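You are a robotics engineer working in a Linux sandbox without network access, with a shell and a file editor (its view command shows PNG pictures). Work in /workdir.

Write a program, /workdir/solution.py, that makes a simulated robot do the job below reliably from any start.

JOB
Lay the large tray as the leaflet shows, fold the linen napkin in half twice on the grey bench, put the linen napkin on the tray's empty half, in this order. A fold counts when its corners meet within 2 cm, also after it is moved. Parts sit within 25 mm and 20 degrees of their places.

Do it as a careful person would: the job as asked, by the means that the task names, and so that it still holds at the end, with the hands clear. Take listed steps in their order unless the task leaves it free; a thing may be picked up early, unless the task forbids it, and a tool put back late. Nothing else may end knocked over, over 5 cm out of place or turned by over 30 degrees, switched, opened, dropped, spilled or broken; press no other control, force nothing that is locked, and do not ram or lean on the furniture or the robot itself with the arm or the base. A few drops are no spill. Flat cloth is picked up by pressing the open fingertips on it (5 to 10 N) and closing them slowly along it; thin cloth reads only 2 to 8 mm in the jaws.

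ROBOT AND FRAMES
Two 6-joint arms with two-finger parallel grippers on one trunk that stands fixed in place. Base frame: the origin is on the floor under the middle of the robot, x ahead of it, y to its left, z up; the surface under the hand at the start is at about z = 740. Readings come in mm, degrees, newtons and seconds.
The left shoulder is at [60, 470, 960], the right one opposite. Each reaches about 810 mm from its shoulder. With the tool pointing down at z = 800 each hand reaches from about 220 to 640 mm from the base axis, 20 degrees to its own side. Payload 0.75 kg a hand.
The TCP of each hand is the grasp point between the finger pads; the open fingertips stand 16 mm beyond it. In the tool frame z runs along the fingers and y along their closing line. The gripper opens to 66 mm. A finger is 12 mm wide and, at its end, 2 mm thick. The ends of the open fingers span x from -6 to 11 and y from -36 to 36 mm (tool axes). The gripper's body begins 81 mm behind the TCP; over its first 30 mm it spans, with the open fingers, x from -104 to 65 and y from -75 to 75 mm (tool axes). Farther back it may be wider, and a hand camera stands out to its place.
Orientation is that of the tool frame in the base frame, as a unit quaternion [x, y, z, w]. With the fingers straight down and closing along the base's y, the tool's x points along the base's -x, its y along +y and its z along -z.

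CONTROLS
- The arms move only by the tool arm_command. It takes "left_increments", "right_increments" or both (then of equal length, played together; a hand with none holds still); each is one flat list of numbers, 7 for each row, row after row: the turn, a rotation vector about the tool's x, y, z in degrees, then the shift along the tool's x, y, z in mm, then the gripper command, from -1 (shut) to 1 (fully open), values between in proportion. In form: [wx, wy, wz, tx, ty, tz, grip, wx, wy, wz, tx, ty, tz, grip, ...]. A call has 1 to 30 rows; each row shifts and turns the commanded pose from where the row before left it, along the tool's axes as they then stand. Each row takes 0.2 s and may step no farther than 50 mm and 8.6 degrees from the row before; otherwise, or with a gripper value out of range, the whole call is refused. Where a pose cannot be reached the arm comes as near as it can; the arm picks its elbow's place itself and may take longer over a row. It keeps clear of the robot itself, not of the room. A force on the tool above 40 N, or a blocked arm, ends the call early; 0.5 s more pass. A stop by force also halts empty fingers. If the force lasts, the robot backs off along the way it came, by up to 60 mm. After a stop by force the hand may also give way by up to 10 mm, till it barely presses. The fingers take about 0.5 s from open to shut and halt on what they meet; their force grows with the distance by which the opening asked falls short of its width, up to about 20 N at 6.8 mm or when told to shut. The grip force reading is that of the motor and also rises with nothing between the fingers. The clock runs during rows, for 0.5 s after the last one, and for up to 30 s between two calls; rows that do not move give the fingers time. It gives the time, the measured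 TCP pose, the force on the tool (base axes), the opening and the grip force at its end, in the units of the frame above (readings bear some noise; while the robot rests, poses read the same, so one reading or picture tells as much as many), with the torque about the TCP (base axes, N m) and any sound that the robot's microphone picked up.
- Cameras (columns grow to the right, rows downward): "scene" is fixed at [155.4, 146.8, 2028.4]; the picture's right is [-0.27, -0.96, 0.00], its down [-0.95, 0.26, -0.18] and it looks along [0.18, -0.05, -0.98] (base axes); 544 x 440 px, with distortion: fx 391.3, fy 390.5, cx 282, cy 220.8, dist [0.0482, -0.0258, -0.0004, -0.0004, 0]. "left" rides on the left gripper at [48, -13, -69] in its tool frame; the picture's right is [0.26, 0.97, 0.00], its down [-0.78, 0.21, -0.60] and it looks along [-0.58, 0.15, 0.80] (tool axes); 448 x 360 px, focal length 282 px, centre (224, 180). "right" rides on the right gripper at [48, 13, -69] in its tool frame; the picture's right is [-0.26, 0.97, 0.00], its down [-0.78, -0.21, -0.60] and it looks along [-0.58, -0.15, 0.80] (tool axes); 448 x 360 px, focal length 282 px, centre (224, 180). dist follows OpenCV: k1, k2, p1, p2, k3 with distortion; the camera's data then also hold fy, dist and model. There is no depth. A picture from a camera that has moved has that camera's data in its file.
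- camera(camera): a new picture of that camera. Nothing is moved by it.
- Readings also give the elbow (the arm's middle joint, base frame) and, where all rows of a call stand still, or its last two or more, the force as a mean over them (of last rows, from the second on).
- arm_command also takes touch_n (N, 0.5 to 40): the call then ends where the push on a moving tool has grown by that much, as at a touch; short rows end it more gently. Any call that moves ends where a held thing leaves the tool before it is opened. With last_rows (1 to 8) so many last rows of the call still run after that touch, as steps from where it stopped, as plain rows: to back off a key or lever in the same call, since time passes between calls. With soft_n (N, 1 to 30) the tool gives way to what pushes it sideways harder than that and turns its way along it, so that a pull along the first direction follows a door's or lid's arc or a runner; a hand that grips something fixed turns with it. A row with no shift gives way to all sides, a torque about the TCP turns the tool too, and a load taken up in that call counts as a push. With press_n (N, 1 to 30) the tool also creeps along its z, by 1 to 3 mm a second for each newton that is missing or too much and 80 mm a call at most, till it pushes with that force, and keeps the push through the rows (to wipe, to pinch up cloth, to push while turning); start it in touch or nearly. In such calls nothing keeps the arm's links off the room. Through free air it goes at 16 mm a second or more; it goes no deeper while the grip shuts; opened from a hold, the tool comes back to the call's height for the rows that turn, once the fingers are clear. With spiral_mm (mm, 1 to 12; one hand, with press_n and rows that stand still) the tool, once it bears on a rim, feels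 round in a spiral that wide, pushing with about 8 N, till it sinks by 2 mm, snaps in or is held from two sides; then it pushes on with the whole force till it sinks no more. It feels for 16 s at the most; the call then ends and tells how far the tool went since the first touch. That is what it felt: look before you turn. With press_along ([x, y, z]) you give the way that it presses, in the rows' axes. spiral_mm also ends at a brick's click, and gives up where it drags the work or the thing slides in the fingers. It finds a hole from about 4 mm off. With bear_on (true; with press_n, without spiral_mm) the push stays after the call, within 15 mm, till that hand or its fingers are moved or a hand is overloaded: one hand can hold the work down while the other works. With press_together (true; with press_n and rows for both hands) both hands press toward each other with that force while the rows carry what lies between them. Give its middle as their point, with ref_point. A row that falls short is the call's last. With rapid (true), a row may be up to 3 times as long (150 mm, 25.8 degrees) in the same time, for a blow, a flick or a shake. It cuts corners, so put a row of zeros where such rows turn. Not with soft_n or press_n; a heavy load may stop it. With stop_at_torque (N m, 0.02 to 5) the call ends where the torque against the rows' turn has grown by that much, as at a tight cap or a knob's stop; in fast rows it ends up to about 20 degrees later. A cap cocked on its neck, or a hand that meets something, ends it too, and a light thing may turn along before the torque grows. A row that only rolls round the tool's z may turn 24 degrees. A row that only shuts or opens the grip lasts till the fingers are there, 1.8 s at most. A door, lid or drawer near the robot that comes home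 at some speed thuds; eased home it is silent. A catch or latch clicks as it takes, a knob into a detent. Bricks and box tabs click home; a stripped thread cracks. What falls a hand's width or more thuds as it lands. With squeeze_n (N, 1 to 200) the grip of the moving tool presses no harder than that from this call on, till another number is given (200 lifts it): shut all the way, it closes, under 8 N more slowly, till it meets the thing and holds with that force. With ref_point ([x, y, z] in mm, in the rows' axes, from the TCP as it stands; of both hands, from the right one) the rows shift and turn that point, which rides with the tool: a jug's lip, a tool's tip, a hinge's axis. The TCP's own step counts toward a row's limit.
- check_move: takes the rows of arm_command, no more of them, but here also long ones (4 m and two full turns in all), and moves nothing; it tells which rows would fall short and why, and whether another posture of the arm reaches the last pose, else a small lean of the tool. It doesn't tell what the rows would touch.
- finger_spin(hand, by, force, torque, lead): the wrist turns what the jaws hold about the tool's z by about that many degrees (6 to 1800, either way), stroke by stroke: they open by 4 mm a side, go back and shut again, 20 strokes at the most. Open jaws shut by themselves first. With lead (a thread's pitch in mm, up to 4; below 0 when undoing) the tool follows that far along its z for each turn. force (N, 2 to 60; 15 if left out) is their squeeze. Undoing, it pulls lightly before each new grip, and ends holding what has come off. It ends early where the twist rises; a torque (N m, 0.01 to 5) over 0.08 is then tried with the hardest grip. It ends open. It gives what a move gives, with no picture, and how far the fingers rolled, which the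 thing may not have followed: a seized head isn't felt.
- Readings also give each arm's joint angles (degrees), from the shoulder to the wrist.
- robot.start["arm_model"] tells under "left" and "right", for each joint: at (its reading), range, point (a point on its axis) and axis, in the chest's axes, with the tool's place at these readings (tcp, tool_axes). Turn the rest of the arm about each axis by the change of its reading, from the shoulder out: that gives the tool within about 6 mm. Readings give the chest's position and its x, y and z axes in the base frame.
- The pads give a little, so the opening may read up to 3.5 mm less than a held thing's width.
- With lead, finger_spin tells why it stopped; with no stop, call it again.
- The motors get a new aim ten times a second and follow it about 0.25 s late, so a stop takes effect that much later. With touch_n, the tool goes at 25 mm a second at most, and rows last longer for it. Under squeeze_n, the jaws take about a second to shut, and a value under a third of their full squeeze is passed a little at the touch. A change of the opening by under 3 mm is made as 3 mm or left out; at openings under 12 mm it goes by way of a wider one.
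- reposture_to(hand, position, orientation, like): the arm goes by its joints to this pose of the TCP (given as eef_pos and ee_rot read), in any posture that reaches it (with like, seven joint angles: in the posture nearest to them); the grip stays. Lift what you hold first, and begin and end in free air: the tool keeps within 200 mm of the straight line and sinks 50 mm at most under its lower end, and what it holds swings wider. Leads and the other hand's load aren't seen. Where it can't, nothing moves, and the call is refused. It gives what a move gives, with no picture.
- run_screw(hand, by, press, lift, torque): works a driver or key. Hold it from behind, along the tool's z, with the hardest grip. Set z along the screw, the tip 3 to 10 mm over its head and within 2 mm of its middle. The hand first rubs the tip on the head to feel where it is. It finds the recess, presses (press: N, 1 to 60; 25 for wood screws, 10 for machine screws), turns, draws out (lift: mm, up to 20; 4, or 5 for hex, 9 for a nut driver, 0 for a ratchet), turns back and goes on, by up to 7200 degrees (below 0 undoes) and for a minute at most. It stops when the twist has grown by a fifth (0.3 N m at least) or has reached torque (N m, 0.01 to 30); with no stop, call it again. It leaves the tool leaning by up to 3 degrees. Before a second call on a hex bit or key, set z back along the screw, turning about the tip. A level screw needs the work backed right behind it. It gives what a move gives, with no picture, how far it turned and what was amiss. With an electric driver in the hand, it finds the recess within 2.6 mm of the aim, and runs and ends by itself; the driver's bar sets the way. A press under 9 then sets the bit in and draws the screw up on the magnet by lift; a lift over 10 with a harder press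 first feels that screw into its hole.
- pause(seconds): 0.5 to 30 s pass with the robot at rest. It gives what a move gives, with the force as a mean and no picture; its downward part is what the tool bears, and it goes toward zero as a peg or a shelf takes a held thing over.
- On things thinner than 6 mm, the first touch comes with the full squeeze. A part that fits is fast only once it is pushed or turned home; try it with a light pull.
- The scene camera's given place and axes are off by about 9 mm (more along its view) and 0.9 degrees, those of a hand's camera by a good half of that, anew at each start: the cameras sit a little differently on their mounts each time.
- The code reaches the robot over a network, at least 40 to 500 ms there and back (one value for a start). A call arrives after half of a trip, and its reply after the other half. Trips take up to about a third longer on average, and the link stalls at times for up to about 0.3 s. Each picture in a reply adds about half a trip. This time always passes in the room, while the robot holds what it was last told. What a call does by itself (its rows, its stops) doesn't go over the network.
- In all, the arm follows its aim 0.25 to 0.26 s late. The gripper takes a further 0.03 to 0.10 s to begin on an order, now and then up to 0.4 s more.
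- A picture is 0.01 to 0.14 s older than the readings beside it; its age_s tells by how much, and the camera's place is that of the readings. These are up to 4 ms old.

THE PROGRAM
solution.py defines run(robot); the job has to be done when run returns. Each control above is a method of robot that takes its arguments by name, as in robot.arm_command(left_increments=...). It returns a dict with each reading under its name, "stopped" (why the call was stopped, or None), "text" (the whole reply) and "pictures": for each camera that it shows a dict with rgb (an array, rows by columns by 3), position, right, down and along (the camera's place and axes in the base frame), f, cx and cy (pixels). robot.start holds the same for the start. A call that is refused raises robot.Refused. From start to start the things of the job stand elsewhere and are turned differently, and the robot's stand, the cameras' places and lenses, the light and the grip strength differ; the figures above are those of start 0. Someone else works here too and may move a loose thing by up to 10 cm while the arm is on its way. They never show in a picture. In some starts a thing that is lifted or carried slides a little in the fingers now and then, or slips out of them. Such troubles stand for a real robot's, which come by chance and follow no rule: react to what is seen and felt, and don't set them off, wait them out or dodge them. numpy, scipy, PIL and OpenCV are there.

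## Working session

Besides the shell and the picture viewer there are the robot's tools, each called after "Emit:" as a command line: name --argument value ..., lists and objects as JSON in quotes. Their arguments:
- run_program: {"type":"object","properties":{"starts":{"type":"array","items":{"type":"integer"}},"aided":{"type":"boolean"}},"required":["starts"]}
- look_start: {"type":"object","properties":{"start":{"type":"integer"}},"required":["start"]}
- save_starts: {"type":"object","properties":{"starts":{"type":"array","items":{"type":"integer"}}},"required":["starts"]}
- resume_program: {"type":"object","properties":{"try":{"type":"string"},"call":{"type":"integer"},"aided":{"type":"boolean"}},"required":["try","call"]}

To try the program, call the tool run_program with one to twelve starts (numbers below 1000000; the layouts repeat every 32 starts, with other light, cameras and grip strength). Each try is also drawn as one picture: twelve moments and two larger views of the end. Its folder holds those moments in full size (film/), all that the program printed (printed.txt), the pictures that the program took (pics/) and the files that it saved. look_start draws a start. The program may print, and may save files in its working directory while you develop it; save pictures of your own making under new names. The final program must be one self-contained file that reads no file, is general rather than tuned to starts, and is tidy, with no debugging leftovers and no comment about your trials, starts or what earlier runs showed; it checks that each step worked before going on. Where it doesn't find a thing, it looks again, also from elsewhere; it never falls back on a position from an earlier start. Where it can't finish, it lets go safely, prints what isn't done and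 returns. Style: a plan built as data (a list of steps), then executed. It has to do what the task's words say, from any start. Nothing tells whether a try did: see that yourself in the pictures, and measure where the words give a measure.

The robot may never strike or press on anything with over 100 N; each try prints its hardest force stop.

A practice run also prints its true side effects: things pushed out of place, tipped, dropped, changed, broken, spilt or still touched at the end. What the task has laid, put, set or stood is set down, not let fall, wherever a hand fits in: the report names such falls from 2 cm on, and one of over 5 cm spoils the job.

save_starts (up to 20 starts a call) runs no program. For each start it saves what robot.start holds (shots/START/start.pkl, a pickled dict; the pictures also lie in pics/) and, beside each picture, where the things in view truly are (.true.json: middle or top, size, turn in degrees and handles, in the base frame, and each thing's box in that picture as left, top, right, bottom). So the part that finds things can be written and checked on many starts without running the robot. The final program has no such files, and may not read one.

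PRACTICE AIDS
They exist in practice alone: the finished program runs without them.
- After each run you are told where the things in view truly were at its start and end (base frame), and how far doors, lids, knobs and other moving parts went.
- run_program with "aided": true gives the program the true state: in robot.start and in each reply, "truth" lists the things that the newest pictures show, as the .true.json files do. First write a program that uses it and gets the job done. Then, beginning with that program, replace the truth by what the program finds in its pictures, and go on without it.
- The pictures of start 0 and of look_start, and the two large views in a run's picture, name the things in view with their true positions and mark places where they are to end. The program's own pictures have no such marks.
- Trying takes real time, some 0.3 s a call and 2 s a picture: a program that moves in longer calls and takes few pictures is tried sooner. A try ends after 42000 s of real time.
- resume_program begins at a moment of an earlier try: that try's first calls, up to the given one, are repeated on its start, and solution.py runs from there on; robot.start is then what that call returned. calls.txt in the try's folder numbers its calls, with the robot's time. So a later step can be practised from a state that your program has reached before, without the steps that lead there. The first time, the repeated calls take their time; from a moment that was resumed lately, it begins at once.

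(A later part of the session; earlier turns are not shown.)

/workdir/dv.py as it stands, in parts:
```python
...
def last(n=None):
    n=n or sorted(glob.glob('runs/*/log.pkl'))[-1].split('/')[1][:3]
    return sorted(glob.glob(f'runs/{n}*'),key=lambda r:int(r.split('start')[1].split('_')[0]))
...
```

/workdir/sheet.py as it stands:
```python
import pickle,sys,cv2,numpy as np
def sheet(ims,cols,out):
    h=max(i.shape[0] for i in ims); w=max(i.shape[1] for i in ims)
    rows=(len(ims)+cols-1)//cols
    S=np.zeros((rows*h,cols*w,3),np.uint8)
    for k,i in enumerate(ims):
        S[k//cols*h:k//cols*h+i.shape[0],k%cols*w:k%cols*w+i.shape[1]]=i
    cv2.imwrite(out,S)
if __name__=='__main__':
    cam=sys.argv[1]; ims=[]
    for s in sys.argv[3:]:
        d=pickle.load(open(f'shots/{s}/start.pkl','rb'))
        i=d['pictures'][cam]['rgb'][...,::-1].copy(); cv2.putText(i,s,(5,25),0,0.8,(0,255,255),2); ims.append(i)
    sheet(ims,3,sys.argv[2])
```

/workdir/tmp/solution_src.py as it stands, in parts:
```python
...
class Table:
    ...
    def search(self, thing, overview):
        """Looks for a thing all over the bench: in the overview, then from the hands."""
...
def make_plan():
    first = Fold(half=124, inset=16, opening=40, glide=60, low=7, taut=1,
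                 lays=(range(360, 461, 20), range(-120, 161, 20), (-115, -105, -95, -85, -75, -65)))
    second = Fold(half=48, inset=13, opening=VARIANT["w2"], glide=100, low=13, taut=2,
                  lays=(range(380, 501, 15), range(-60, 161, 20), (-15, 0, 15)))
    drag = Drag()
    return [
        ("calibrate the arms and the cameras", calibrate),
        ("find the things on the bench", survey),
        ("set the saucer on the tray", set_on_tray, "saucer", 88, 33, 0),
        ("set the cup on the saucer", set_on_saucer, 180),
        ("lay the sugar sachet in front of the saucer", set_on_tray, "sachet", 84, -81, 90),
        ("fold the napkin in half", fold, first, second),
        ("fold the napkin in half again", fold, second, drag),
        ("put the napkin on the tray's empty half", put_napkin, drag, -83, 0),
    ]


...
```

Emit:
run_program --starts '[0,1,2,3,4,5,6,7,8,9,10,11]' --aided true

```text
start 0: the program ran to its end; ended at 467 s after 228 calls; force stops 0; side effects: none; picture: runs/029_start0/film.png
truly, at the start (base frame, mm): green saucer middle [326.0, 265.0, 751.0], turned -85.0 degrees; green cup middle [639.0, 252.0, 771.0], turned 117.0 degrees; sugar sachet middle [566.0, -303.0, 781.0], turned -78.0 degrees; linen napkin middle [400.0, -50.0, 740.0], its own corners [[255.0, 85.0, 740.0], [265.0, -195.0, 740.0], [545.0, -185.0, 740.0], [535.0, 95.0, 740.0]], 100% lying open; grey bench top [560.0, -150.0, 740.0], turned -90.0 degrees; tray's empty half top [390.0, -332.0, 748.0], turned -90.0 degrees; microwave timer dial middle [550.0, 827.0, 1007.0], turned to 0.0 degrees (shut 0.0, open 300.0); large wooden tray middle [390.0, -415.0, 748.0], turned -90.0 degrees; sugar holder middle [566.0, -303.0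, 752.0], turned -78.0 degrees; leaflet middle [737.0, -483.0, 873.0], turned -98.0 degrees
truly, at the end (base frame, mm): green saucer middle [413.0, -502.0, 759.0], turned -89.0 degrees; green cup middle [394.0, -501.0, 786.0], turned -175.0 degrees; sugar sachet middle [306.0, -497.0, 750.0], turned 0.0 degrees; linen napkin middle [366.0, -363.0, 755.0], its own corners [[309.0, -293.0, 748.0], [322.0, -287.0, 750.0], [266.0, -334.0, 762.0], [270.0, -363.0, 748.0]], 26% lying open; grey bench top [560.0, -150.0, 740.0], turned -90.0 degrees; tray's empty half top [381.0, -337.0, 748.0], turned -90.0 degrees; large wooden tray middle [381.0, -420.0, 748.0], turned -90.0 degrees
truly, parts that move: microwave timer dial turns from 0 (shut) to 300 (open) degrees: 0 at the start, 0 to 0 on the way, 0 at the end
Could not put the napkin on the tray's empty half: the napkin lies off the middle of the tray's empty half.
Not done: put the napkin on the tray's empty half.

start 1: the program ran to its end; ended at 492 s after 220 calls; force stops 0; side effects: none; picture: runs/029_start1/film.png
truly, at the start (base frame, mm): green saucer middle [337.0, 254.0, 751.0], turned -117.0 degrees; green cup middle [594.0, 213.0, 771.0], turned 32.0 degrees; sugar sachet middle [635.0, -357.0, 781.0], turned -95.0 degrees; linen napkin middle [450.0, -50.0, 740.0], its own corners [[305.0, 85.0, 740.0], [315.0, -195.0, 740.0], [595.0, -185.0, 740.0], [585.0, 95.0, 740.0]], 100% lying open; grey bench top [610.0, -150.0, 740.0], turned -90.0 degrees; tray's empty half top [440.0, -332.0, 748.0], turned -90.0 degrees; microwave timer dial middle [600.0, 827.0, 1007.0], turned to 0.0 degrees (shut 0.0, open 300.0); microwave power dial middle [600.0, 827.0, 1104.0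], turned to 180.0 degrees (shut 0.0, open 180.0); large wooden tray middle [440.0, -415.0, 748.0], turned -90.0 degrees; sugar holder middle [635.0, -357.0, 752.0], turned -95.0 degrees; leaflet middle [806.0, -377.0, 873.0], turned -96.0 degrees
truly, at the end (base frame, mm): green saucer middle [469.0, -501.0, 759.0], turned -115.0 degrees; green cup middle [453.0, -505.0, 786.0], turned -176.0 degrees; sugar sachet middle [361.0, -500.0, 750.0], turned 0.0 degrees; linen napkin middle [426.0, -353.0, 752.0], its own corners [[480.0, -280.0, 753.0], [476.0, -276.0, 752.0], [475.0, -280.0, 748.0], [471.0, -282.0, 752.0]], 18% lying open; grey bench top [610.0, -150.0, 740.0], turned -90.0 degrees; tray's empty half top [440.0, -335.0, 748.0], turned -90.0 degrees; large wooden tray middle [441.0, -418.0, 748.0], turned -90.0 degrees
truly, parts that move: microwave timer dial turns from 0 (shut) to 300 (open) degrees: 0 at the start, 0 to 0 on the way, 0 at the end; microwave power dial turns from 0 (shut) to 180 (open) degrees: 180 at the start, 180 to 180 on the way, 180 at the end

start 2: the program ran to its end; ended at 429 s after 210 calls; force stops 0; side effects: none; picture: runs/029_start2/film.png
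truly, at the start (base frame, mm): green saucer middle [366.0, 304.0, 751.0], turned -102.0 degrees; green cup middle [646.0, 289.0, 771.0], turned 149.0 degrees; sugar sachet middle [629.0, -267.0, 781.0], turned -84.0 degrees; linen napkin middle [450.0, 50.0, 740.0], its own corners [[305.0, 185.0, 740.0], [315.0, -95.0, 740.0], [595.0, -85.0, 740.0], [585.0, 195.0, 740.0]], 100% lying open; grey bench top [610.0, -50.0, 740.0], turned -90.0 degrees; tray's empty half top [440.0, -232.0, 748.0], turned -90.0 degrees; microwave timer dial middle [600.0, 927.0, 1007.0], turned to 0.0 degrees (shut 0.0, open 300.0); microwave power dial middle [600.0, 927.0, 1104.0], turned to 180.0 degrees (shut 0.0, open 180.0); brass finial middle [400.0, -1040.0, 775.0], turned -90.0 degrees
truly, at the end (base frame, mm): green saucer middle [468.0, -397.0, 759.0], turned -103.0 degrees; green cup middle [457.0, -396.0, 786.0], turned 174.0 degrees; sugar sachet middle [356.0, -399.0, 750.0], turned -180.0 degrees; linen napkin middle [424.0, -250.0, 752.0], its own corners [[466.0, -170.0, 748.0], [440.0, -170.0, 751.0], [443.0, -161.0, 752.0], [453.0, -167.0, 749.0]], 19% lying open; grey bench top [610.0, -50.0, 740.0], turned -90.0 degrees; tray's empty half top [440.0, -232.0, 748.0], turned -90.0 degrees; large wooden tray middle [440.0, -315.0, 748.0], turned -90.0 degrees
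truly, parts that move: microwave timer dial turns from 0 (shut) to 300 (open) degrees: 0 at the start, 0 to 0 on the way, 0 at the end; microwave power dial turns from 0 (shut) to 180 (open) degrees: 180 at the start, 180 to 180 on the way, 180 at the end

start 3: the program ran to its end; ended at 501 s after 254 calls; force stops 0; side effects: none; picture: runs/029_start3/film.png
truly, at the start (base frame, mm): green saucer middle [417.0, 437.0, 751.0], turned 99.0 degrees; green cup middle [656.0, 191.0, 771.0], turned 133.0 degrees; sugar sachet middle [572.0, -59.0, 781.0], turned -113.0 degrees; linen napkin middle [343.0, 234.0, 740.0], its own corners [[204.0, 375.0, 740.0], [202.0, 95.0, 740.0], [482.0, 93.0, 740.0], [484.0, 373.0, 740.0]], 100% lying open; grey bench top [560.0, 100.0, 740.0], turned -90.0 degrees; tray's empty half top [390.0, -82.0, 748.0], turned -90.0 degrees; large wooden tray middle [390.0, -165.0, 748.0], turned -90.0 degrees; sugar holder middle [572.0, -59.0, 752.0], turned -113.0 degrees; leaflet middle [756.0, -176.0, 873.0], turned -99.0 degrees
truly, at the end (base frame, mm): green saucer middle [420.0, -256.0, 759.0], turned 100.0 degrees; green cup middle [411.0, -256.0, 787.0], turned 179.0 degrees; sugar sachet middle [308.0, -253.0, 750.0], turned -1.0 degrees; linen napkin middle [383.0, -112.0, 752.0], its own corners [[436.0, -41.0, 748.0], [419.0, -30.0, 749.0], [418.0, -27.0, 749.0], [424.0, -40.0, 749.0]], 20% lying open; grey bench top [560.0, 100.0, 740.0], turned -90.0 degrees; tray's empty half top [390.0, -82.0, 748.0], turned -90.0 degrees

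start 4: the program ran to its end; ended at 245 s after 104 calls; force stops 0; side effects: none; picture: runs/029_start4/film.png
truly, at the start (base frame, mm): green saucer middle [359.0, 208.0, 751.0], turned -117.0 degrees; green cup middle [550.0, 223.0, 771.0], turned -72.0 degrees; sugar sachet middle [649.0, -346.0, 781.0], turned -92.0 degrees; linen napkin middle [481.0, -106.0, 740.0], its own corners [[335.0, 28.0, 740.0], [347.0, -252.0, 740.0], [627.0, -240.0, 740.0], [615.0, 40.0, 740.0]], 100% lying open; grey bench top [610.0, -200.0, 740.0], turned -90.0 degrees; tray's empty half top [440.0, -382.0, 748.0], turned -90.0 degrees; large wooden tray middle [440.0, -465.0, 748.0], turned -90.0 degrees
truly, at the end (base frame, mm): green saucer middle [465.0, -548.0, 759.0], turned -118.0 degrees; green cup middle [453.0, -548.0, 786.0], turned -176.0 degrees; sugar sachet middle [649.0, -346.0, 781.0], turned -92.0 degrees; linen napkin middle [481.0, -106.0, 740.0], its own corners [[335.0, 28.0, 740.0], [347.0, -252.0, 740.0], [627.0, -240.0, 740.0], [615.0, 40.0, 740.0]], 100% lying open; grey bench top [610.0, -200.0, 740.0], turned -90.0 degrees; tray's empty half top [440.0, -384.0, 748.0], turned -90.0 degrees; large wooden tray middle [440.0, -467.0, 748.0], turned -90.0 degrees
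Could not lay the sugar sachet in front of the saucer: no hand can take the sugar sachet from where it is.
Not done: lay the sugar sachet in front of the saucer; fold the napkin in half; fold the napkin in half again; put the napkin on the tray's empty half.

start 5: the program ran to its end; ended at 305 s after 122 calls; force stops 0; side effects: none; picture: runs/029_start5/film.png
truly, at the start (base frame, mm): green saucer middle [366.0, 334.0, 751.0], turned 16.0 degrees; green cup middle [634.0, 200.0, 771.0], turned 46.0 degrees; sugar sachet middle [581.0, -113.0, 781.0], turned -66.0 degrees; linen napkin middle [400.0, 0.0, 740.0], its own corners [[255.0, 135.0, 740.0], [265.0, -145.0, 740.0], [545.0, -135.0, 740.0], [535.0, 145.0, 740.0]], 100% lying open; grey bench top [560.0, -100.0, 740.0], turned -90.0 degrees; tray's empty half top [390.0, -282.0, 748.0], turned -90.0 degrees; large wooden tray middle [390.0, -365.0, 748.0], turned -90.0 degrees; microwave timer dial middle [550.0, 877.0, 1007.0], turned to 0.0 degrees (shut 0.0, open 300.0); sugar holder middle [581.0, -113.0, 752.0], turned -66.0 degrees
truly, at the end (base frame, mm): green saucer middle [415.0, -449.0, 759.0], turned 14.0 degrees; green cup middle [443.0, 7.0, 772.0], turned 46.0 degrees; sugar sachet middle [581.0, -113.0, 781.0], turned -66.0 degrees; linen napkin middle [402.0, 9.0, 741.0], its own corners [[254.0, 138.0, 740.0], [277.0, -142.0, 740.0], [544.0, -114.0, 740.0], [529.0, 156.0, 740.0]], 98% lying open; grey bench top [560.0, -100.0, 740.0], turned -90.0 degrees; tray's empty half top [390.0, -282.0, 748.0], turned -90.0 degrees; large wooden tray middle [390.0, -365.0, 748.0], turned -90.0 degrees
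truly, parts that move: microwave timer dial turns from 0 (shut) to 300 (open) degrees: 0 at the start, 0 to 0 on the way, 0 at the end
Could not set the cup on the saucer: the cup is nowhere to be seen.
Not done: set the cup on the saucer; lay the sugar sachet in front of the saucer; fold the napkin in half; fold the napkin in half again; put the napkin on the tray's empty half.

start 6: the program ran to its end; ended at 427 s after 193 calls; force stops 0; side effects: none; picture: runs/029_start6/film.png
truly, at the start (base frame, mm): green saucer middle [328.0, 146.0, 751.0], turned 71.0 degrees; green cup middle [638.0, 180.0, 771.0], turned -68.0 degrees; sugar sachet middle [625.0, -276.0, 781.0], turned -76.0 degrees; linen napkin middle [450.0, -100.0, 740.0], its own corners [[305.0, 35.0, 740.0], [315.0, -245.0, 740.0], [595.0, -235.0, 740.0], [585.0, 45.0, 740.0]], 100% lying open; grey bench top [610.0, -200.0, 740.0], turned -90.0 degrees; tray's empty half top [440.0, -382.0, 748.0], turned -90.0 degrees; large wooden tray middle [440.0, -465.0, 748.0], turned -90.0 degrees; sugar holder middle [625.0, -276.0, 752.0], turned -76.0 degrees
truly, at the end (base frame, mm): green saucer middle [474.0, -548.0, 759.0], turned 43.0 degrees; green cup middle [460.0, -550.0, 786.0], turned 177.0 degrees; sugar sachet middle [362.0, -551.0, 750.0], turned -179.0 degrees; linen napkin middle [437.0, -418.0, 754.0], its own corners [[467.0, -342.0, 749.0], [480.0, -338.0, 749.0], [499.0, -346.0, 750.0], [469.0, -346.0, 750.0]], 20% lying open; grey bench top [610.0, -200.0, 740.0], turned -90.0 degrees; tray's empty half top [440.0, -382.0, 748.0], turned -90.0 degrees; large wooden tray middle [440.0, -465.0, 748.0], turned -90.0 degrees

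start 7: the program ran to its end; ended at 195 s after 97 calls; force stops 0; side effects: none; picture: runs/029_start7/film.png
truly, at the start (base frame, mm): green saucer middle [338.0, 184.0, 751.0], turned -86.0 degrees; green cup middle [524.0, 92.0, 771.0], turned -37.0 degrees; sugar sachet middle [629.0, -354.0, 781.0], turned -80.0 degrees; linen napkin middle [450.0, -150.0, 740.0], its own corners [[305.0, -15.0, 740.0], [315.0, -295.0, 740.0], [595.0, -285.0, 740.0], [585.0, -5.0, 740.0]], 100% lying open; grey bench top [610.0, -250.0, 740.0], turned -90.0 degrees; tray's empty half top [440.0, -432.0, 748.0], turned -90.0 degrees; large wooden tray middle [440.0, -515.0, 748.0], turned -90.0 degrees; sugar holder middle [629.0, -354.0, 752.0], turned -80.0 degrees
truly, at the end (base frame, mm): green saucer middle [465.0, -599.0, 759.0], turned -117.0 degrees; green cup middle [447.0, -601.0, 786.0], turned 172.0 degrees; sugar sachet middle [629.0, -354.0, 781.0], turned -80.0 degrees; linen napkin middle [450.0, -150.0, 740.0], its own corners [[305.0, -15.0, 740.0], [315.0, -295.0, 740.0], [595.0, -285.0, 740.0], [585.0, -5.0, 740.0]], 100% lying open; grey bench top [610.0, -250.0, 740.0], turned -90.0 degrees; tray's empty half top [440.0, -433.0, 748.0], turned -90.0 degrees; large wooden tray middle [440.0, -516.0, 748.0], turned -90.0 degrees
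Could not lay the sugar sachet in front of the saucer: no hand can take the sugar sachet from where it is.
Not done: lay the sugar sachet in front of the saucer; fold the napkin in half; fold the napkin in half again; put the napkin on the tray's empty half.

start 8: the program ran to its end; ended at 263 s after 129 calls; force stops 0; side effects: none; picture: runs/029_start8/film.png
truly, at the start (base frame, mm): green saucer middle [335.0, 175.0, 751.0], turned 176.0 degrees; green cup middle [521.0, 274.0, 771.0], turned 164.0 degrees; sugar sachet middle [624.0, -261.0, 781.0], turned -106.0 degrees; linen napkin middle [450.0, -50.0, 740.0], its own corners [[305.0, 85.0, 740.0], [315.0, -195.0, 740.0], [595.0, -185.0, 740.0], [585.0, 95.0, 740.0]], 100% lying open; grey bench top [610.0, -150.0, 740.0], turned -90.0 degrees; tray's empty half top [440.0, -332.0, 748.0], turned -90.0 degrees; large wooden tray middle [440.0, -415.0, 748.0], turned -90.0 degrees; sugar holder middle [624.0, -261.0, 752.0], turned -106.0 degrees; leaflet middle [813.0, -317.0, 873.0], turned -84.0 degrees
truly, at the end (base frame, mm): green saucer middle [464.0, -505.0, 759.0], turned 173.0 degrees; green cup middle [447.0, -497.0, 788.0], turned -177.0 degrees; sugar sachet middle [354.0, -478.0, 784.0], turned -1.0 degrees; linen napkin middle [450.0, -50.0, 740.0], its own corners [[305.0, 85.0, 740.0], [315.0, -195.0, 740.0], [595.0, -185.0, 740.0], [585.0, 95.0, 740.0]], 100% lying open; grey bench top [610.0, -150.0, 740.0], turned -90.0 degrees; tray's empty half top [438.0, -340.0, 748.0], turned -90.0 degrees; large wooden tray middle [438.0, -423.0, 748.0], turned -90.0 degrees
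Could not lay the sugar sachet in front of the saucer: no hand can take the sugar sachet from where it is.
Not done: lay the sugar sachet in front of the saucer; fold the napkin in half; fold the napkin in half again; put the napkin on the tray's empty half.

start 9: the program ran to its end; ended at 286 s after 120 calls; force stops 0; side effects: none; picture: runs/029_start9/film.png
truly, at the start (base frame, mm): green saucer middle [356.0, 323.0, 751.0], turned -86.0 degrees; green cup middle [665.0, 180.0, 771.0], turned -74.0 degrees; sugar sachet middle [629.0, -223.0, 781.0], turned -75.0 degrees; linen napkin middle [442.0, 42.0, 740.0], its own corners [[290.0, 168.0, 740.0], [316.0, -110.0, 740.0], [594.0, -84.0, 740.0], [568.0, 194.0, 740.0]], 100% lying open; grey bench top [610.0, -50.0, 740.0], turned -90.0 degrees; tray's empty half top [440.0, -232.0, 748.0], turned -90.0 degrees
truly, at the end (base frame, mm): green saucer middle [463.0, -399.0, 759.0], turned -86.0 degrees; green cup middle [415.0, -1.0, 772.0], turned -84.0 degrees; sugar sachet middle [629.0, -223.0, 781.0], turned -75.0 degrees; linen napkin middle [442.0, 50.0, 740.0], its own corners [[282.0, 166.0, 740.0], [327.0, -109.0, 740.0], [602.0, -67.0, 740.0], [558.0, 210.0, 740.0]], 100% lying open; grey bench top [610.0, -50.0, 740.0], turned -90.0 degrees; tray's empty half top [440.0, -233.0, 748.0], turned -90.0 degrees; large wooden tray middle [440.0, -316.0, 748.0], turned -90.0 degrees
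Could not set the cup on the saucer: the cup is nowhere to be seen.
Not done: set the cup on the saucer; lay the sugar sachet in front of the saucer; fold the napkin in half; fold the napkin in half again; put the napkin on the tray's empty half.

start 10: the program ran to its end; ended at 469 s after 223 calls; force stops 0; side effects: none; picture: runs/029_start10/film.png
truly, at the start (base frame, mm): green saucer middle [368.0, 233.0, 751.0], turned -86.0 degrees; green cup middle [552.0, 271.0, 771.0], turned 130.0 degrees; sugar sachet middle [582.0, -230.0, 781.0], turned -88.0 degrees; linen napkin middle [381.0, -53.0, 740.0], its own corners [[248.0, 94.0, 740.0], [234.0, -186.0, 740.0], [514.0, -200.0, 740.0], [528.0, 80.0, 740.0]], 100% lying open; grey bench top [560.0, -150.0, 740.0], turned -90.0 degrees; tray's empty half top [390.0, -332.0, 748.0], turned -90.0 degrees; large wooden tray middle [390.0, -415.0, 748.0], turned -90.0 degrees; sugar holder middle [582.0, -230.0, 752.0], turned -88.0 degrees; leaflet middle [732.0, -438.0, 873.0], turned -92.0 degrees
truly, at the end (base frame, mm): green saucer middle [424.0, -509.0, 759.0], turned -83.0 degrees; green cup middle [412.0, -511.0, 786.0], turned -176.0 degrees; sugar sachet middle [308.0, -496.0, 750.0], turned 0.0 degrees; linen napkin middle [374.0, -374.0, 754.0], its own corners [[419.0, -295.0, 753.0], [393.0, -291.0, 753.0], [397.0, -289.0, 754.0], [404.0, -296.0, 751.0]], 18% lying open; grey bench top [560.0, -150.0, 740.0], turned -90.0 degrees; tray's empty half top [393.0, -341.0, 748.0], turned -89.0 degrees; large wooden tray middle [394.0, -424.0, 748.0], turned -89.0 degrees
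Could not put the napkin on the tray's empty half: the napkin lies off the middle of the tray's empty half.
Not done: put the napkin on the tray's empty half.

start 11: the program ran to its end; ended at 248 s after 118 calls; force stops 0; side effects: none; picture: runs/029_start11/film.png
truly, at the start (base frame, mm): green saucer middle [400.0, 396.0, 751.0], turned -84.0 degrees; green cup middle [582.0, 274.0, 771.0], turned -81.0 degrees; sugar sachet middle [566.0, -218.0, 781.0], turned -94.0 degrees; linen napkin middle [386.0, 16.0, 740.0], its own corners [[239.0, 148.0, 740.0], [254.0, -131.0, 740.0], [533.0, -116.0, 740.0], [518.0, 163.0, 740.0]], 100% lying open; grey bench top [560.0, -100.0, 740.0], turned -90.0 degrees; tray's empty half top [390.0, -282.0, 748.0], turned -90.0 degrees; sugar holder middle [566.0, -218.0, 752.0], turned -94.0 degrees; large wooden tray middle [390.0, -365.0, 748.0], turned -90.0 degrees; leaflet middle [733.0, -239.0, 873.0], turned -95.0 degrees
truly, at the end (base frame, mm): green saucer middle [421.0, -455.0, 759.0], turned -83.0 degrees; green cup middle [432.0, -19.0, 772.0], turned -82.0 degrees; sugar sachet middle [566.0, -218.0, 781.0], turned -94.0 degrees; linen napkin middle [387.0, 15.0, 740.0], its own corners [[234.0, 141.0, 740.0], [262.0, -138.0, 740.0], [540.0, -108.0, 740.0], [512.0, 165.0, 740.0]], 100% lying open; grey bench top [560.0, -100.0, 740.0], turned -90.0 degrees; tray's empty half top [393.0, -287.0, 748.0], turned -89.0 degrees; large wooden tray middle [393.0, -370.0, 748.0], turned -89.0 degrees
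Could not set the cup on the saucer: the cup is nowhere to be seen.
Not done: set the cup on the saucer; lay the sugar sachet in front of the saucer; fold the napkin in half; fold the napkin in half again; put the napkin on the tray's empty half.
```

```bash
cd /workdir
for d in $(ls -d runs/029* | sort -t t -k3 -n); do echo "== $d"; grep -h "RESULT\|TROUBLE\|STOP\|VARIANT\|^front" $d/notes.txt | sed 's/RESULT //; s/calibrate the arms and the cameras/cal/; s/find the things on the bench/survey/; s/set the //; s/ on the [a-z]*//; s/lay the sugar sachet in front of the saucer/sachet/; s/fold the napkin in half/fold/; s/put the napkin.s empty half/put/' | cut -c1-110 | paste -sd'|' ; done
```

```text
== runs/029_start0
VARIANT {'w2': 54, 'arrivals': (-45,)}|cal 53.3 |front 187.5|survey 77.9 |saucer 158.6 |cup 237.2 |sachet 309.0 |fold 368.7 [3.0, 7.0, 7.0, 3.0]|STOP 392.1 stopped in row 5 (left hand): the held thing left the tool; the commanded pose is now the measured |fold again 419.8 94|carry [-35.2 -30.    0. ] -61.88|TROUBLE put the napkin lies off the middle of the tray's empty half
== runs/029_start1
VARIANT {'w2': 54, 'arrivals': (-135,)}|cal 55.1 |front 237.5|survey 72.6 |saucer 176.6 |cup 290.2 |sachet 328.1 |fold 385.9 [8.0, 8.0, 8.0, 8.0]|fold again 446.7 9|carry [ -5.2 -12.    0. ] -76.25|put 487.7 9
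== runs/029_start2
VARIANT {'w2': 54, 'arrivals': (-135,)}|cal 51.4 |front 132.5|survey 72.2 |saucer 161.9 |cup 240.1 |sachet 278.0 |fold 332.0 [7.0, 8.0, 8.0, 7.0]|fold again 387.0 21|carry [ -9.  -13.5   0. ] -57.5|put 425.2 26
== runs/029_start3
VARIANT {'w2': 54, 'arrivals': (-135,)}|cal 53.7 |front 132.5|survey 82.0 |saucer 154.4 |cup 230.8 |sachet 328.9 |fold 386.0 [3.0, 3.0, 3.0, 3.0]|fold again 456.3 24|carry [ -9.  -20.2   0. ] -69.38|put 497.3 23
== runs/029_start4
VARIANT {'w2': 54, 'arrivals': (-45,)}|cal 60.7 |front 237.5|survey 78.7 |saucer 132.5 |cup 234.5 |TROUBLE sachet no hand can take the sugar sachet from where it is
== runs/029_start5
VARIANT {'w2': 54, 'arrivals': (-135,)}|cal 60.8 |front 187.5|survey 94.4 |saucer 196.8 |TROUBLE cup the cup is nowhere to be seen
== runs/029_start6
VARIANT {'w2': 54, 'arrivals': (-135,)}|cal 55.9 |front 242.5|survey 74.0 |saucer 117.4 |cup 198.5 |sachet 237.1 |fold 297.0 [4.0, 2.0, 2.0, 4.0]|fold again 379.9 32|carry [  3. -21.   0.] -87.19|put 422.3 32
== runs/029_start7
VARIANT {'w2': 54, 'arrivals': (-45,)}|cal 53.4 |front 232.5|survey 72.8 |saucer 142.1 |cup 186.7 |TROUBLE sachet no hand can take the sugar sachet from where it is
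== runs/029_start8
VARIANT {'w2': 54, 'arrivals': (-45,)}|cal 52.5 |front 242.5|survey 70.4 |saucer 110.8 |cup 207.3 |TROUBLE sachet no hand can take the sugar sachet from where it is
== runs/029_start9
VARIANT {'w2': 54, 'arrivals': (-45,)}|cal 59.8 |front 242.5|survey 77.8 |saucer 177.0 |TROUBLE cup the cup is nowhere to be seen
== runs/029_start10
VARIANT {'w2': 54, 'arrivals': (-135,)}|cal 55.6 |front 187.5|survey 72.5 |saucer 158.2 |cup 273.4 |sachet 312.3 |fold 369.1 [5.0, 3.0, 3.0, 5.0]|fold again 425.2 15|carry [-10.5 -27.8   0. ] -58.44|TROUBLE put the napkin lies off the middle of the tray's empty half
== runs/029_start11
VARIANT {'w2': 54, 'arrivals': (-135,)}|cal 51.2 |front 132.5|survey 69.7 |saucer 156.3 |TROUBLE cup the cup is nowhere to be seen
```

```bash
cd /workdir && cat > sw.py <<'E'
# compact list of see / ERR / hover notes per start
import sys,glob,re
from dv import last
for r in last(sys.argv[1]):
    s=r.split('start')[1]
    if len(sys.argv)>3 and s not in sys.argv[3].split(','): continue
    out=[]; pic=''
    for l in open(r+'/notes.txt'):
        w=l.split()
        if not w: continue
        if w[0]=='pic': pic=w[1]+w[2][0]; continue
        if re.search(sys.argv[2],l): out.append(pic+' '+re.sub(r'\s+',' ',l.strip()).replace('[ ','[').replace(' ]',']').replace('sugar ','').replace('. ',' ')[:150]); pic=''
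    print('==',s,' |'.join(out))
E
python3 sw.py 029 "^ERR (tray|leaf|sauc|cup|sug)"
```

```text
== 0 16r ERR tray [0.4 2.5 0.] 0 |17l ERR saucer [-2.2 0.6 0.] |22r ERR saucer [-1.8 1.5 0.] |27r ERR saucer [2.6 1.6 0.] |28l ERR cup [-1.5 2.6 0.] -1 |33r ERR cup [-3.3 1.1 0.] 0 |38r ERR cup [1.1 2.8 0.] 1 |39r ERR sachet [2 3 0.] 2 |44r ERR sachet [1.7 1.2 0.] 1 |49r ERR sachet [2.4 1.5 0.] 0 |66r ERR tray [0.6 2.2 0.] 0
== 1 14r ERR leaflet [5 0 0.] -2 |15r ERR tray [0.2 -0.1 0.] 0 |16l ERR saucer [0.5 1.6 0.] |18l ERR saucer [0.5 2.2 0.] |23r ERR saucer [2.1 1.9 0.] |28r ERR saucer [0.5 -0.2 0.] |29l ERR cup [0.9 1.9 0.] 0 |31l ERR cup [0.8 1.4 0.] 0 |37r ERR cup [1.1 3.1 0.] 2 |40r ERR cup [1.1 3.1 0.] 2 |45r ERR cup [0.4 -0 0.] 0 |46r ERR sachet [1.4 -0.1 0.] 0 |51r ERR sachet [-0.2 0.1 0.] 0 |68r ERR tray [-0.8 -0.6 0.] 0
== 2 16r ERR tray [-5.9 -2.1 0.] 0 |17l ERR saucer [0.2 -0.9 0.] |22r ERR saucer [-1 1 0.] |27r ERR saucer [-4.6 -3.1 0.] |28l ERR cup [-1.3 -1.6 0.] -1 |34r ERR cup [-2.4 4.1 0.] 4 |39r ERR cup [-5.9 -2.8 0.] 0 |40r ERR sachet [-3.5 -4.6 0.] 0 |45r ERR sachet [-6.2 -2.5 0.] 0 |62r ERR tray [-5 -2.1 0.] 0
== 3 14r ERR leaflet [22 0 0.] -1 |15r ERR tray [3.9 -0.8 0.] -2 |16l ERR saucer [0.5 1.1 0.] |21r ERR saucer [-0 0.7 0.] |26r ERR saucer [1.4 0.2 0.] |27l ERR cup [-0.1 1.7 0.] -1 |32r ERR cup [-2.1 0.4 0.] -4 |38r ERR cup [-1.9 -0.3 2.] 1 |39r ERR sachet [0.6 1.9 0.] 0 |44r ERR sachet [1.7 1 0.] -1 |49r ERR sachet [1.2 1.3 0.] 0 |68r ERR tray [3 -0.8 0.] -2
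== 4 15r ERR tray [4.6 5.2 0.] 0 |16l ERR saucer [-2.1 4.5 0.] |21r ERR saucer [5.7 4.8 0.] |22l ERR cup [-3 7.6 0.] 2 |25l ERR cup [-3.4 6.5 0.] 0 |30r ERR cup [-0.3 5.7 0.] 1 |35r ERR cup [5.4 5.2 0.] 0 |36r ERR sachet [5 7.6 0.] 0
== 5 16r ERR leaflet [4 -6 0.] -2 |17r ERR tray [-2.2 -2.9 0.] 0 |18l ERR saucer [1.5 -2.8 0.] |23r ERR saucer [1.8 -1.5 0.] |28r ERR saucer [-1.7 -4 0.] |29l ERR cup [1.8 -1.9 0.] -2
== 6 14r ERR leaflet [15 4 0.] -1 |15r ERR tray [5.5 1.8 0.] 0 |16r ERR saucer [2.6 -0.4 0.] |21r ERR saucer [5.7 1.3 0.] |22l ERR cup [3.4 0.3 0.] 2 |27r ERR cup [0.6 -0.3 0.] 1 |32r ERR cup [5.1 2 0.] 1 |33r ERR sachet [6.1 2.1 0.] 0 |38r ERR sachet [6.4 1 0.] 0 |57r ERR tray [4.6 1.8 0.] 0
== 7 15r ERR tray [-7.6 -2.5 0.] 0 |16l ERR saucer [-3 -3.4 0.] |21r ERR saucer [-3.8 -1.9 0.] |26r ERR saucer [-6.5 -1.9 0.] |27l ERR cup [-3.1 -3.1 0.] 1 |32r ERR cup [-6.8 -2.1 0.] 0 |33r ERR sachet [-5.8 -3.5 0.] 0
== 8 14r ERR leaflet [4 -9 0.] 0 |15r ERR tray [-4.1 -3.6 0.] 0 |16r ERR saucer [10 1.2 0.] |21r ERR saucer [-5.1 -5 0.] |22l ERR cup [1.6 -2.2 0.] 0 |27l ERR cup [1.5 -1.7 0.] 1 |29l ERR cup [1.5 -1.7 0.] 1 |34r ERR cup [-5.1 -5.2 1.] -1 |35r ERR sachet [1.1 -6.5 0.] 0 |41r ERR sachet [-13.9 -6.8 8.] 0
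== 9 14r ERR leaflet [17 1 0.] -3 |15r ERR tray [7.2 0.5 0.] 0 |16l ERR saucer [7.1 1.4 0.] |21r ERR saucer [6.6 0.6 0.] |26r ERR saucer [7.3 1.3 0.] |27l ERR cup [5.9 -0.2 0.] 0
== 10 14r ERR leaflet [10 1 0.] 0 |15r ERR tray [-0.5 0.8 0.] 0 |16l ERR saucer [-2.4 0.8 0.] |21r ERR saucer [1.9 2.5 0.] |26r ERR saucer [0.6 -0.8 0.] |27l ERR cup [-2 2.1 0.] 0 |32r ERR cup [-0.1 0.9 0.] 0 |37r ERR cup [-0.7 0.6 0.] 1 |42r ERR cup [-1 1.3 0.] 0 |43r ERR sachet [3 1.1 0.] 2 |48r ERR sachet [0.3 0.6 0.] -1 |65r ERR tray [-1 1 0.] 0
== 11 15r ERR tray [-0.5 -2 0.] 0 |16l ERR saucer [-0.6 -1.6 0.] |21r ERR saucer [-1.9 -1 0.] |26r ERR saucer [1.5 -1.9 0.] |27l ERR cup [-1.5 -2.4 0.] 3
```

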